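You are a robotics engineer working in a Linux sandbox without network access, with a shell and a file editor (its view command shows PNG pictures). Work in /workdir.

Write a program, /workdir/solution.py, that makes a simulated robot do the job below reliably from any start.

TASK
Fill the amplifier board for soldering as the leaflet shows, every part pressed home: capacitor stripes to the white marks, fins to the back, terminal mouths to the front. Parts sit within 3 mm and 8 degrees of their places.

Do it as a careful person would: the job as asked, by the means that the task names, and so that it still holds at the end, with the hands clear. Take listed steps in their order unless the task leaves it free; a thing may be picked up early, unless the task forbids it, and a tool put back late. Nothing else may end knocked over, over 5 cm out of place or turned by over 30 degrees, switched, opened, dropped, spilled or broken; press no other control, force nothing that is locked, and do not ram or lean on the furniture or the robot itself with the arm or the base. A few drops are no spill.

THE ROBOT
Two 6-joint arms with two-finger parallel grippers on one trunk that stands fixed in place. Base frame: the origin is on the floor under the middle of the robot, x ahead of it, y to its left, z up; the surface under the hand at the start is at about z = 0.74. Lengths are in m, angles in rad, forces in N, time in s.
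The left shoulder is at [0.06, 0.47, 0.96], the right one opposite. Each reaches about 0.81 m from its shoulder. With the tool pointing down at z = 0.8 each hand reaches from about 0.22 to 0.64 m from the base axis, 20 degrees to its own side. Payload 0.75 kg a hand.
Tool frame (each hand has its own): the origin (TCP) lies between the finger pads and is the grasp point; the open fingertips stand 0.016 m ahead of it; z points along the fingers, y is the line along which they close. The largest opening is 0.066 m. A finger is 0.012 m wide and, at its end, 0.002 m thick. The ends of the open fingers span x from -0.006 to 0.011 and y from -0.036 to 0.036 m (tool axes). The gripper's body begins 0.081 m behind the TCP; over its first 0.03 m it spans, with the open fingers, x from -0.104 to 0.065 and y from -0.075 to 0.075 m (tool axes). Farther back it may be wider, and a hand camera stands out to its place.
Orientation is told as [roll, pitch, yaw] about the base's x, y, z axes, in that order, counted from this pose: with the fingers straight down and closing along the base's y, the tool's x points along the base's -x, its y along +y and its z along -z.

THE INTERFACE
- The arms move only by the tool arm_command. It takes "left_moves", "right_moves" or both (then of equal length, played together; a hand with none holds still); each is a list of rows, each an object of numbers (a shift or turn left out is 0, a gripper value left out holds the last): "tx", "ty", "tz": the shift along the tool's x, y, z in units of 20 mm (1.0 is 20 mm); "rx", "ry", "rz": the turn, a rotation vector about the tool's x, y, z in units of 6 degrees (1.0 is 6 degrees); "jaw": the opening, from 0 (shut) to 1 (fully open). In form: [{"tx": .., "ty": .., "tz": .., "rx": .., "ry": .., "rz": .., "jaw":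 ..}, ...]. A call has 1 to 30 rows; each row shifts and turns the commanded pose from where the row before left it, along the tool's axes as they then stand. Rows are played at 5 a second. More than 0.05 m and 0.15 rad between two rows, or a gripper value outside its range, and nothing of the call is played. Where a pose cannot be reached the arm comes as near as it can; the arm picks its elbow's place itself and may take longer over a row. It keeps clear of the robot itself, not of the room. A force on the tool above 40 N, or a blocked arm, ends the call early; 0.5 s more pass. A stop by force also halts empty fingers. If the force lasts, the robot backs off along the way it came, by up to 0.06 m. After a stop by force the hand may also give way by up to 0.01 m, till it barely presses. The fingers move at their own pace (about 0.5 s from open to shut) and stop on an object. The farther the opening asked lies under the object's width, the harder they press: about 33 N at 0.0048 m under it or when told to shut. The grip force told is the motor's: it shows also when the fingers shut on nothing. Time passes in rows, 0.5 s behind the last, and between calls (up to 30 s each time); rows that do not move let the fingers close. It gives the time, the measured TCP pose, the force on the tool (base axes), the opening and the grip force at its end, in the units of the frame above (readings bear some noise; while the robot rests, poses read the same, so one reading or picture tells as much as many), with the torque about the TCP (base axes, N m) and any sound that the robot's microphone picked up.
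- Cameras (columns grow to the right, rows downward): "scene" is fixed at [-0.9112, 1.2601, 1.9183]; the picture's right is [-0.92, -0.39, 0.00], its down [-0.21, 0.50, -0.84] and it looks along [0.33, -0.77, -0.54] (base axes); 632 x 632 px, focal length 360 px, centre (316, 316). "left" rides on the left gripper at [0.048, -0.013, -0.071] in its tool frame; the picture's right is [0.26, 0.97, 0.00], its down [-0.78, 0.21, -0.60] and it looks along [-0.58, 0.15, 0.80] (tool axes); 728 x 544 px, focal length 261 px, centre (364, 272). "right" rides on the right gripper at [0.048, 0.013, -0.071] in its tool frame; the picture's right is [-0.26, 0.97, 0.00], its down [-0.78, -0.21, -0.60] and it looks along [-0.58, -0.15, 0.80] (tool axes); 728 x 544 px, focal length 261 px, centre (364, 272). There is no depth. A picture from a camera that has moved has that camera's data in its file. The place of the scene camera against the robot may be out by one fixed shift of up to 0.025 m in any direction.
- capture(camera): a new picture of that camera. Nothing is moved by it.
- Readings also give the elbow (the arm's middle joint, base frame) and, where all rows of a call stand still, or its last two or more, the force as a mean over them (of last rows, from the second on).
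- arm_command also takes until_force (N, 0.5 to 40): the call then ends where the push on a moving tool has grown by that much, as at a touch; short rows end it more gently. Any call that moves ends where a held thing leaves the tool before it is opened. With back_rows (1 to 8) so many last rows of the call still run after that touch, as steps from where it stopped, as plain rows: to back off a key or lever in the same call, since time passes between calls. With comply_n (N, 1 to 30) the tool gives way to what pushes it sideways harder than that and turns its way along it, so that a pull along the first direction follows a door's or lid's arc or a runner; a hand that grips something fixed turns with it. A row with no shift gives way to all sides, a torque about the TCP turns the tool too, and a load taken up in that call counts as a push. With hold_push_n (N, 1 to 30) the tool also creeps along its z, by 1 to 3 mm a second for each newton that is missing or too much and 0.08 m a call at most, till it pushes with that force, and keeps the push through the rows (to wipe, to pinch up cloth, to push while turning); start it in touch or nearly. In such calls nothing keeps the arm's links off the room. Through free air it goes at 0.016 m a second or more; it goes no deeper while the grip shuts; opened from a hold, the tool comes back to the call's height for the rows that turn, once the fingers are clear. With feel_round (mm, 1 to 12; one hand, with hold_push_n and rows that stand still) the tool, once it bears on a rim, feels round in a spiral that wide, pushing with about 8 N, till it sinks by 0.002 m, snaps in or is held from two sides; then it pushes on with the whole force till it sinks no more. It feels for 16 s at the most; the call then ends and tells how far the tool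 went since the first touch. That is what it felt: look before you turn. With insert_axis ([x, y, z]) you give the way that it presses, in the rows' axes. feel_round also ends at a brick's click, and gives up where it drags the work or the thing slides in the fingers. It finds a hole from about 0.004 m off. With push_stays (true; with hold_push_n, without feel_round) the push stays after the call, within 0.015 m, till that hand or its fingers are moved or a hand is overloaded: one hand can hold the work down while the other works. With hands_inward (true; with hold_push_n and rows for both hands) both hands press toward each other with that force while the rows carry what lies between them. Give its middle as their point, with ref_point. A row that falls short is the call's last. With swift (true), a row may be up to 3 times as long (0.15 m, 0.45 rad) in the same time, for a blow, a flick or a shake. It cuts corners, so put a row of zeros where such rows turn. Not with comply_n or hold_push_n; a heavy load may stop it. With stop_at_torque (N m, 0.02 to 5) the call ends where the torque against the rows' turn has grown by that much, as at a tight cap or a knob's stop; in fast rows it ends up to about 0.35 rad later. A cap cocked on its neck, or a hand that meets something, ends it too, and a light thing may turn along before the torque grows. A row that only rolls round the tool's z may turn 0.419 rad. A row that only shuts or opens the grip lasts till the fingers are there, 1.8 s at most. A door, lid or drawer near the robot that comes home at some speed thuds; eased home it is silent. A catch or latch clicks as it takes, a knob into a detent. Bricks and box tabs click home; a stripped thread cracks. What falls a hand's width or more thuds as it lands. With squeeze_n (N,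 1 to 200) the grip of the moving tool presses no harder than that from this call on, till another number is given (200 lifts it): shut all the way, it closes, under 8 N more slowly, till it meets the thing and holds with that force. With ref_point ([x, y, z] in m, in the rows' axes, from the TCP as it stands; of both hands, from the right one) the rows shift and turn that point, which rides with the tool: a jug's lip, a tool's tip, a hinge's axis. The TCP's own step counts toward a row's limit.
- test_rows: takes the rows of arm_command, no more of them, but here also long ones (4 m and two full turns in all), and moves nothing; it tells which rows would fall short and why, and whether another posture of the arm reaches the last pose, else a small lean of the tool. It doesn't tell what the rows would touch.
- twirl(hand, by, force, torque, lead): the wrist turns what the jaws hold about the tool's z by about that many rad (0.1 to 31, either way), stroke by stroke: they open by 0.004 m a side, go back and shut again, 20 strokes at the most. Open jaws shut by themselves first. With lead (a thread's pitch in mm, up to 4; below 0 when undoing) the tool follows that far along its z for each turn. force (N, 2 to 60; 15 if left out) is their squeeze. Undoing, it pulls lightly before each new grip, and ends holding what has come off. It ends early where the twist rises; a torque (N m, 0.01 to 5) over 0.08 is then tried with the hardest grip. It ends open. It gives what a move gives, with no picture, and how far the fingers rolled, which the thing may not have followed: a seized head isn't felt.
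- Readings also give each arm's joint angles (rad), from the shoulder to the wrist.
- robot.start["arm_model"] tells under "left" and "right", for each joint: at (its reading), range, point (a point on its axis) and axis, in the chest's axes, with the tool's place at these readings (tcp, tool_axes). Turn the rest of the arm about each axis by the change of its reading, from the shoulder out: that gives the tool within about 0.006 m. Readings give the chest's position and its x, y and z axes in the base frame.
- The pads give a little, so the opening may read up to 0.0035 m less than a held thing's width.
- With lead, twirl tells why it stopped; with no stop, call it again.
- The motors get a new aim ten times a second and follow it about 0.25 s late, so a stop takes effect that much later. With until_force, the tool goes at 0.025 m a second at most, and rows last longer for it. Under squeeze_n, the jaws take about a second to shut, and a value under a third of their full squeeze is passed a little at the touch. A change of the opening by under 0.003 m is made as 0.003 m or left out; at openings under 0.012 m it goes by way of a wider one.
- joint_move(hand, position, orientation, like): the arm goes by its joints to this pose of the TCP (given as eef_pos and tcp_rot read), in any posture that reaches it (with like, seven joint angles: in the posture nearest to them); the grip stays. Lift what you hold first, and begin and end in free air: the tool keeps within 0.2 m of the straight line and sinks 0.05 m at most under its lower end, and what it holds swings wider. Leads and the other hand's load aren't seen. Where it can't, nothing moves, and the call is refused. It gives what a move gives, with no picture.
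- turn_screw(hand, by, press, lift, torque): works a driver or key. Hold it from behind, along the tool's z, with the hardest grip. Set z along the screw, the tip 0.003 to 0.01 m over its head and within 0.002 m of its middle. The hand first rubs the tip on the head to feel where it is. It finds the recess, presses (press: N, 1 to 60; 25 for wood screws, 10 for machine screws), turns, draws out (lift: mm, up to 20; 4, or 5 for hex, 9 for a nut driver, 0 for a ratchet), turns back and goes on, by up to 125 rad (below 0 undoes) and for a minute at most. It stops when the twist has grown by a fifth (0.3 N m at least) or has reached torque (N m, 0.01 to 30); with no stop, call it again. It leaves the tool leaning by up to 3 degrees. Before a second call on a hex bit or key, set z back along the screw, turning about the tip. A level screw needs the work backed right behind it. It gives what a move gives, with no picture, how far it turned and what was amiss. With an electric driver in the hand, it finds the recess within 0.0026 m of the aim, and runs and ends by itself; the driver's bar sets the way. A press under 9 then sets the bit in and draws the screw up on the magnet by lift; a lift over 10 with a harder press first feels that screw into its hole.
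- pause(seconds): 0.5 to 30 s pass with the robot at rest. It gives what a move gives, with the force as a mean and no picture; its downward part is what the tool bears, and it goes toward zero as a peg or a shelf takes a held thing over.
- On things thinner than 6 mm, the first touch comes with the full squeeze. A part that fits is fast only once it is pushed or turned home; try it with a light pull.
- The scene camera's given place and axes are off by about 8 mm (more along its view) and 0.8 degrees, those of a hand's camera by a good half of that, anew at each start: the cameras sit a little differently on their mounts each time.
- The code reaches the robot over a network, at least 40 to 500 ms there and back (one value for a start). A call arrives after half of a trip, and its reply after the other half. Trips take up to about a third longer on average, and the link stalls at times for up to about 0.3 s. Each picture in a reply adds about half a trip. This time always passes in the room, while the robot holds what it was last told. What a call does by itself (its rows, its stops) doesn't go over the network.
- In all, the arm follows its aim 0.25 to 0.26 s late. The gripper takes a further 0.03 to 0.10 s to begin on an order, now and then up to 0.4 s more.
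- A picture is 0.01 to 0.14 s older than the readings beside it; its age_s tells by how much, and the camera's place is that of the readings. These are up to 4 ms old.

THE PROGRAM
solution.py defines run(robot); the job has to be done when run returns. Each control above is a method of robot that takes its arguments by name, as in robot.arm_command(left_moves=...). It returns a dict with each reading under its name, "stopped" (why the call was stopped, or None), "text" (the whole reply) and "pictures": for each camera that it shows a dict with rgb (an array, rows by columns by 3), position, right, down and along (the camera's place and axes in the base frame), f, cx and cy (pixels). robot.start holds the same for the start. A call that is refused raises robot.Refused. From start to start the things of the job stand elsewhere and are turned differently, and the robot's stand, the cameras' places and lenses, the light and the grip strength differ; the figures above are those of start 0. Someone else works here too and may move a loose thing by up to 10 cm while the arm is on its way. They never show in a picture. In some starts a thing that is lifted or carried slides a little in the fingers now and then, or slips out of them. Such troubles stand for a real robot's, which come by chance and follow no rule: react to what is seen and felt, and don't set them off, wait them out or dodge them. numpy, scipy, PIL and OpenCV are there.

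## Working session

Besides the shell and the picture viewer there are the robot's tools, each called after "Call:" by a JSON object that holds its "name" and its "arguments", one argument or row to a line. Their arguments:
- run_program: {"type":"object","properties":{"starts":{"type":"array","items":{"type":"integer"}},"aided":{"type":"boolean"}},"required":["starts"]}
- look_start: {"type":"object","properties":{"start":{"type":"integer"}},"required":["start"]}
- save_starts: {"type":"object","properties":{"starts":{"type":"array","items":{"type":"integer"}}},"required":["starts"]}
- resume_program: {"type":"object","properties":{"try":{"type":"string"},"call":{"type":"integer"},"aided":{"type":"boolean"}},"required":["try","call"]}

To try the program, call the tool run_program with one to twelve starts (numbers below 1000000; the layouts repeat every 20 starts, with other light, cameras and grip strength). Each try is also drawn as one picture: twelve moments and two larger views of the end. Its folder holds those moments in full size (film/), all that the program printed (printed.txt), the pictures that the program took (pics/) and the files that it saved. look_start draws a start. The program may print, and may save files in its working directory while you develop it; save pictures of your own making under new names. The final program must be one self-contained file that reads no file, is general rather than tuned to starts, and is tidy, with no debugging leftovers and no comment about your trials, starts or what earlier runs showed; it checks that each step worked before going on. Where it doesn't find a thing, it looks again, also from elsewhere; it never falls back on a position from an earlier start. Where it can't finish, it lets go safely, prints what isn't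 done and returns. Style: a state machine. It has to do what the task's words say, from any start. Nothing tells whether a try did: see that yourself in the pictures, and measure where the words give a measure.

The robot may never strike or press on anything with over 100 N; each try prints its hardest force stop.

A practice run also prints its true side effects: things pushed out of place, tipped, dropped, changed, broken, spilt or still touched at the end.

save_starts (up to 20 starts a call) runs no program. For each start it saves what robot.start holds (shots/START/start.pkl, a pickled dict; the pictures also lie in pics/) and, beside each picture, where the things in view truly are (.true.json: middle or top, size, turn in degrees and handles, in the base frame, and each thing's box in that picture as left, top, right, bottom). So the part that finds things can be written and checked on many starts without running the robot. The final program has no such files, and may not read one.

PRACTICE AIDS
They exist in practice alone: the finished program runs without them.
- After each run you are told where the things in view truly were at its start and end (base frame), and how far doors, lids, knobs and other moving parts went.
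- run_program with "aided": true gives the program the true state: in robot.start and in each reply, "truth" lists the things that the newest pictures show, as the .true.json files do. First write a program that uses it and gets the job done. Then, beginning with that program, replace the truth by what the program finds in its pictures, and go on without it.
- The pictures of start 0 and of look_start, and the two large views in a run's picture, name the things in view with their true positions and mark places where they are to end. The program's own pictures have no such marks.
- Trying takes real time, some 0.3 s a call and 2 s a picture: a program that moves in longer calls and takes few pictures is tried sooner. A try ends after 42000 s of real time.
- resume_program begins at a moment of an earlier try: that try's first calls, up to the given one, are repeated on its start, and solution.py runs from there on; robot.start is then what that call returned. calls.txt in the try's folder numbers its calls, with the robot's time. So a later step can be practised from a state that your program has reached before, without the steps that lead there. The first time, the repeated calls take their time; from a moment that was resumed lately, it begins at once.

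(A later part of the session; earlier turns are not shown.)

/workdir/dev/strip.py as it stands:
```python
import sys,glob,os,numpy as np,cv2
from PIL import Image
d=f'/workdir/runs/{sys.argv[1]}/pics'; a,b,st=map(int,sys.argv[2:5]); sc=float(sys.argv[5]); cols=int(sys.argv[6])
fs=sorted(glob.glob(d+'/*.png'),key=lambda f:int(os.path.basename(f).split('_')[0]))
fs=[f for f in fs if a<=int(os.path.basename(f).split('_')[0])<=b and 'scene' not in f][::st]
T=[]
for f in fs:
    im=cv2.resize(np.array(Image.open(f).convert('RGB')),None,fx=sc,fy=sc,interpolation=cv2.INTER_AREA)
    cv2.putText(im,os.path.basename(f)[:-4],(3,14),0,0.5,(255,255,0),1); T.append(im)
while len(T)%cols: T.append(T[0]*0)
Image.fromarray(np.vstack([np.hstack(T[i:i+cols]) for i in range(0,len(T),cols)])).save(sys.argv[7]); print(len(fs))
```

View /tmp/m1.png

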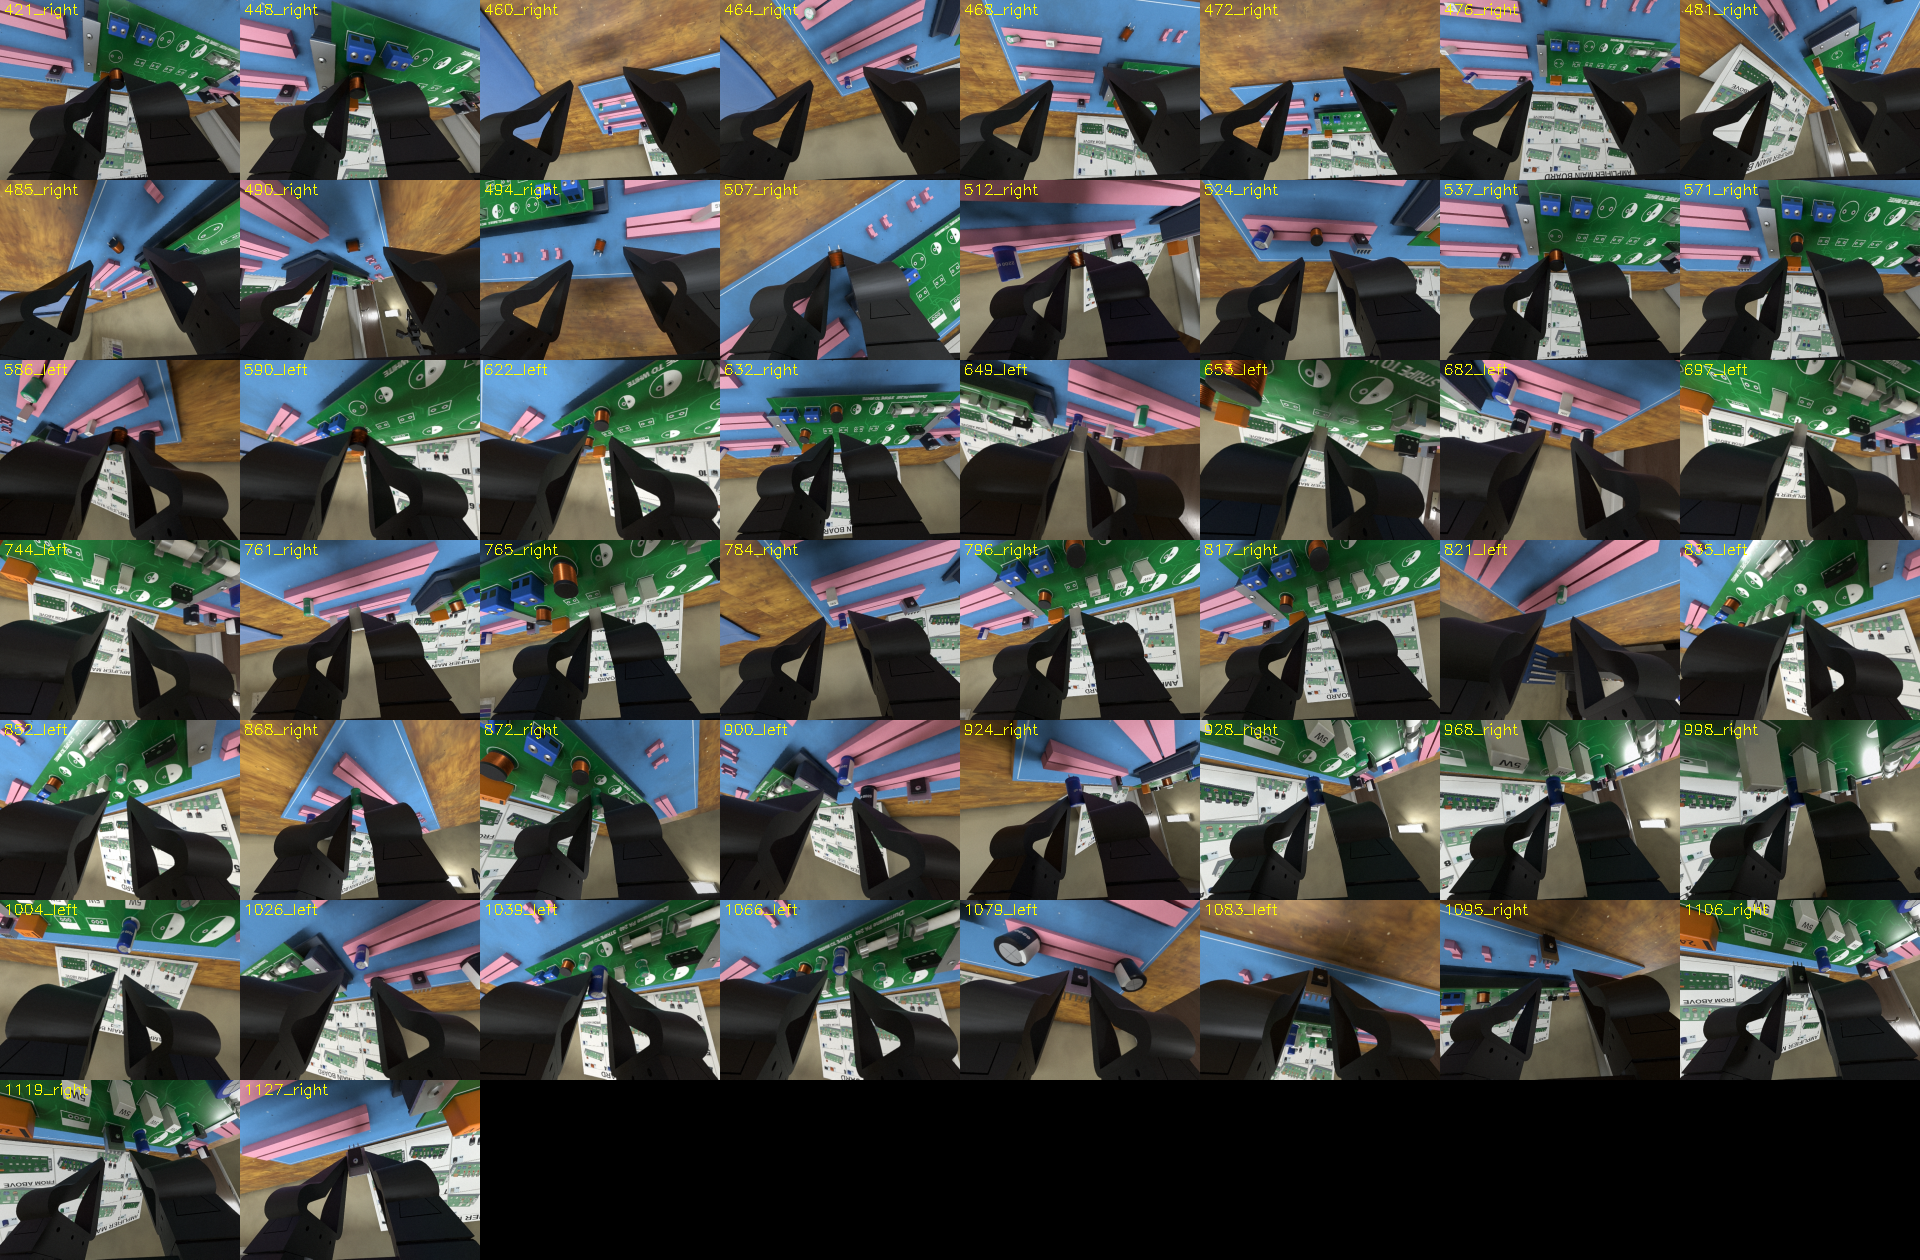

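View /tmp/m2.png

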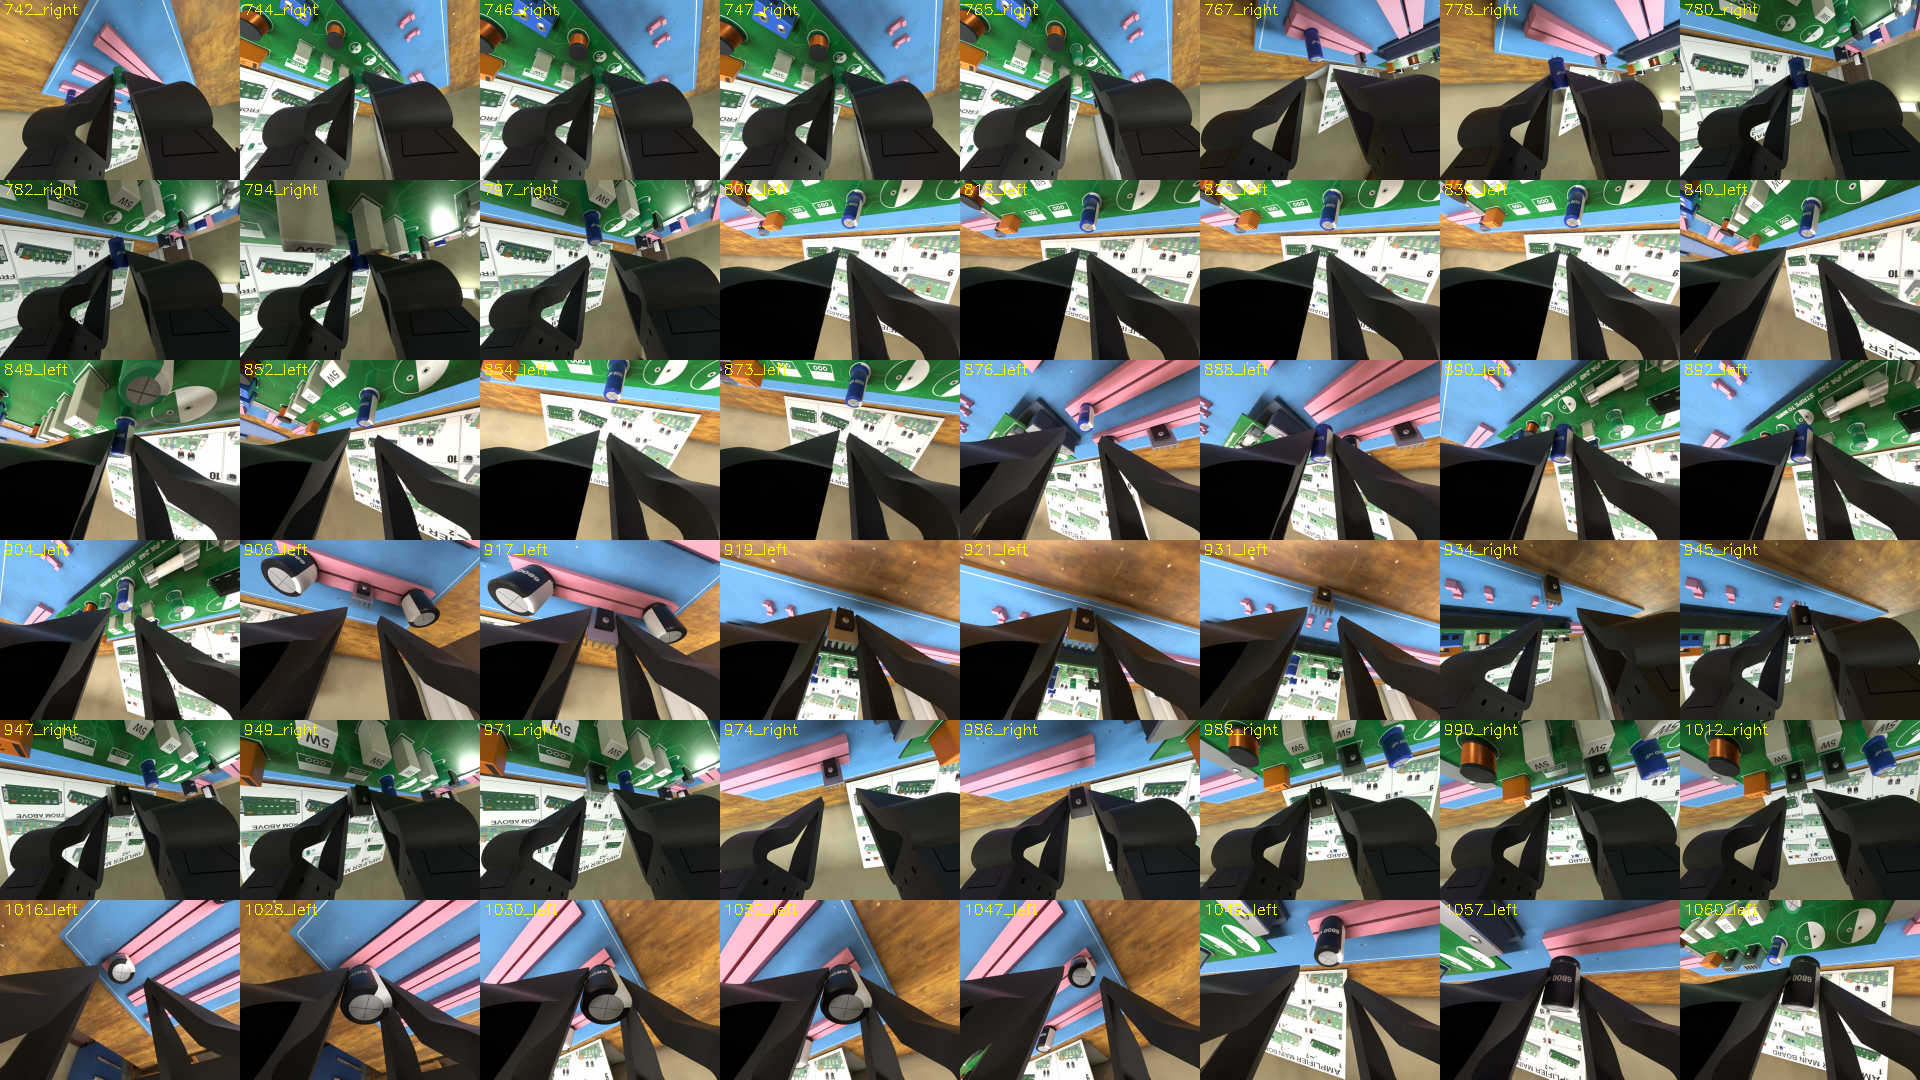

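```bash
cd /workdir/dev; ./py strip.py 042_start611 415 468 1 0.62 4 /tmp/m1.png; sed -n 405,445p ../runs/042_start611/calls.txt | tr '\n' ';' ; echo; grep -n "def recover" -A75 ../solution.py | head -190
```

```text
10
405 628.6 s arm_command;406 629.0 s capture;407 630.7 s arm_command;408 632.9 s arm_command;409 635.3 s arm_command;410 638.2 s arm_command;411 639.5 s arm_command;412 642.0 s arm_command;413 644.9 s arm_command;414 645.3 s capture;415 647.7 s arm_command;416 648.1 s capture;417 650.5 s arm_command;418 650.9 s capture;419 653.3 s arm_command;420 653.8 s capture;421 656.2 s arm_command;422 656.6 s capture;423 659.2 s arm_command;424 659.5 s capture;425 661.9 s arm_command;426 662.3 s capture;427 664.9 s arm_command;428 665.3 s capture;429 667.7 s arm_command;430 668.1 s capture;431 670.5 s arm_command;432 671.0 s capture;433 674.9 s arm_command;434 675.3 s capture;435 680.7 s arm_command;436 681.1 s capture;437 685.9 s arm_command;438 686.3 s capture;439 689.3 s arm_command;440 689.7 s capture;441 697.0 s arm_command;442 699.0 s arm_command;443 699.3 s capture;444 702.3 s arm_command;445 702.7 s capture;
2532:    def recover(self):
2533-        """Get clear, find the tray and the board again if they are lost, and bring a held part back to the tray."""
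2534-        worker, scene = self.worker, self.scene
2535-        worker.arm.play([], still=2)
2536-        if worker.held and worker.arm.gap < 2 * MM:
2537-            self.forget(worker.held)
2538-        if worker.held and worker.held is self.place.part:      # pulling it out would tear the board from its holder
2539-            worker.held.give(scene.board, worker.held.where)
2540-        if not worker.held:
2541-            worker.open()
2542-        worker.get_clear()
2543-        if scene.tray.lost or scene.board.lost:
2544-            worker.find_fixtures()
2545-        if not worker.held:
2546-            return State.CHOOSE
2547-        if self.place.failures > self.TRIES + 2:
2548-            return State.LAY_DOWN
2549-        errand = Planner(scene, worker.held).way_back(worker.arm, self.true_grip())
2550-        self.errand = errand or self.errand
2551-        return State.CARRY if errand else State.LAY_DOWN
2552-
2553-    def lay_down(self):
2554-        """Lower the held part onto a bare stretch of the tray and let go."""
2555-        worker, tray = self.worker, self.scene.tray.frame
2556-        part, arm = worker.held, worker.arm
2557-        if not worker.visit(tray, mm(-115, arm.side * 130, 90)):
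2558-            raise Trouble("there is no place to lay the part down")
2559-        lowest = min(apply(part.where, part.kind.skin)[:, 2].min(), apply(arm.tool, Hand.TIP)[2])
2560-        worker.rise(tray[2, 3] - lowest)
2561-        self.forget(part)
2562-        worker.open()
2563-        worker.get_clear()
2564-        return State.CHOOSE if self.troubles < self.PATIENCE else State.FINISH
2565-
2566-    # the end
2567-
2568-    def inspect(self):
2569-        """Look the board over; what isn't seen home is taken up again."""
2570-        scene, views = self.scene, []
2571-        self.inspections += 1
2572-        if self.inspections > 3:
2573-            return State.FINISH
2574-        for arm in sorted(scene.arms, key=lambda arm: arm is not self.worker.arm):
2575-            worker = self.use(arm)
2576-            for x, y, heading in ((-50, 120, 0), (10, 100, -20), (-40, 40, -20)):
2577-                if worker.visit(scene.board.frame, mm(x, arm.side * y, 85), arm.side * heading, 20):
2578-                    views.append(worker.look())
2579-        for place in self.places:
2580-            part = place.part
2581-            if self.inspections == 1:       # a second chance, now that the tray is clear
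2582-                place.failures = min(place.failures, self.TRIES // 2)
2583-            if part and not (scene.spot(scene.nearest_views(views, part.where), part, place.doubt)
2584-                             and place.height_of(part.relative) < 2.5 * MM):
2585-                part.give(scene.board, scene.board.frame @ place.seat_for(part.relative))
2586-                if not self.look_closely(part, place.doubt):
2587-                    self.forget(part)
2588-                elif place.height_of(part.relative) > 2.5 * MM:
2589-                    place.home = False
2590-        return State.CHOOSE if self.open_places() else State.FINISH
2591-
2592-    def finish(self):
2593-        for worker in self.workers:
2594-            worker.stand_by()
2595-        return State.DONE
2596-
2597-
2598-def run(robot):
2599-    Job(robot).run()
```

View /tmp/m1.png

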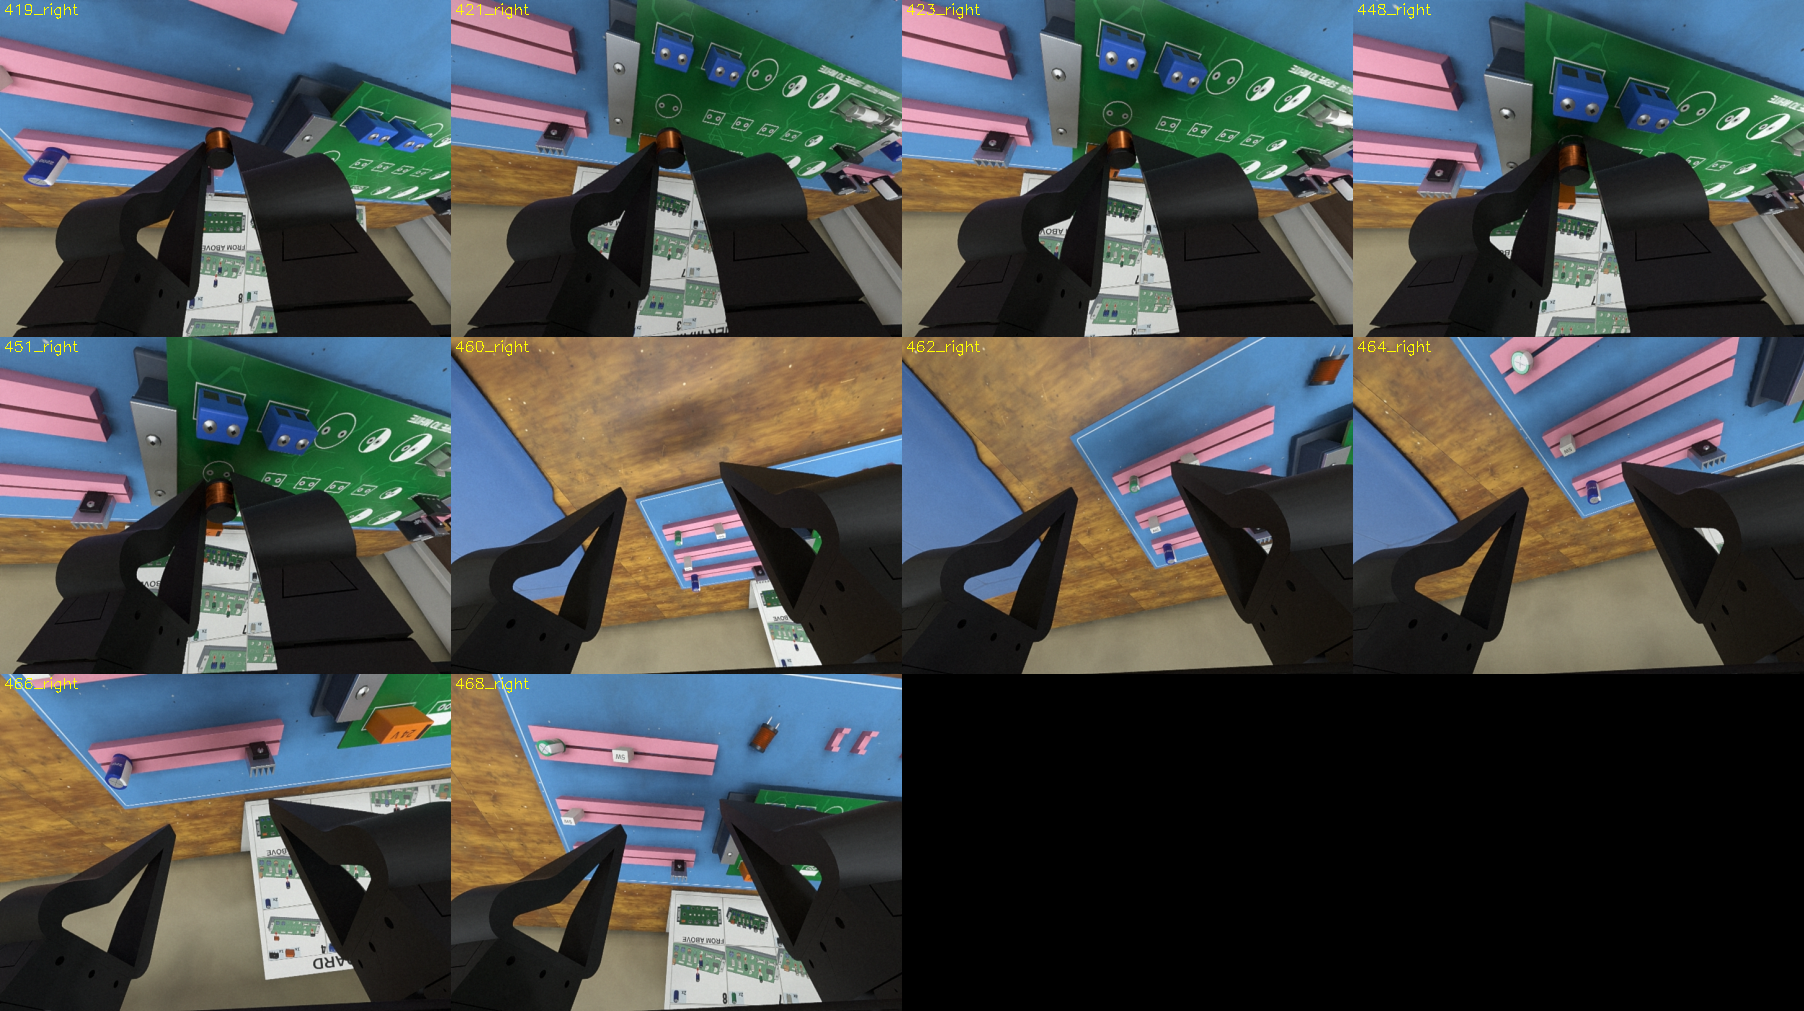

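```bash
cd /workdir; cmp solution.py runs/042_start619/solution.py && cmp solution.py runs/041_start600/solution.py && echo identical; grep -n "^import\|^from" solution.py; grep -niE "truth|debug|pickle|imread|imwrite|np\.load|np\.save|[^._a-z]open\(|trial|todo" solution.py; grep -n "print(" solution.py; sed -n 1,22p solution.py; for d in runs/041_* runs/042_*; do n=$(wc -l < $d/printed.txt); [ $n -gt 1 ] && echo -n "${d##*start} "; done
```

```text
identical
2:from enum import Enum, auto
3:from functools import lru_cache, partial
4:from itertools import product
6:import cv2
7:import numpy as np
8:from scipy import ndimage
9:from scipy.optimize import linear_sum_assignment
10:from scipy.spatial import ConvexHull
11:from scipy.spatial.transform import Rotation
2110:    def open(self):
2165:                print(f"{state.name.lower()}: {trouble}")
2168:        print(f"Not pressed home: {', '.join(left)}." if left else "All parts are pressed home.")
"""Fill the amplifier board as the leaflet shows."""
from enum import Enum, auto
from functools import lru_cache, partial
from itertools import product

import cv2
import numpy as np
from scipy import ndimage
from scipy.optimize import linear_sum_assignment
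from scipy.spatial import ConvexHull
from scipy.spatial.transform import Rotation

# ---------------------------------------------------------------- geometry

MM = 0.001
DEG = np.pi / 180
EX, EY, EZ = np.eye(3)


def rot(vector):
    return cv2.Rodrigues(np.asarray(vector, float))[0]

603 605 606 608 611 614 615 617 619 
```

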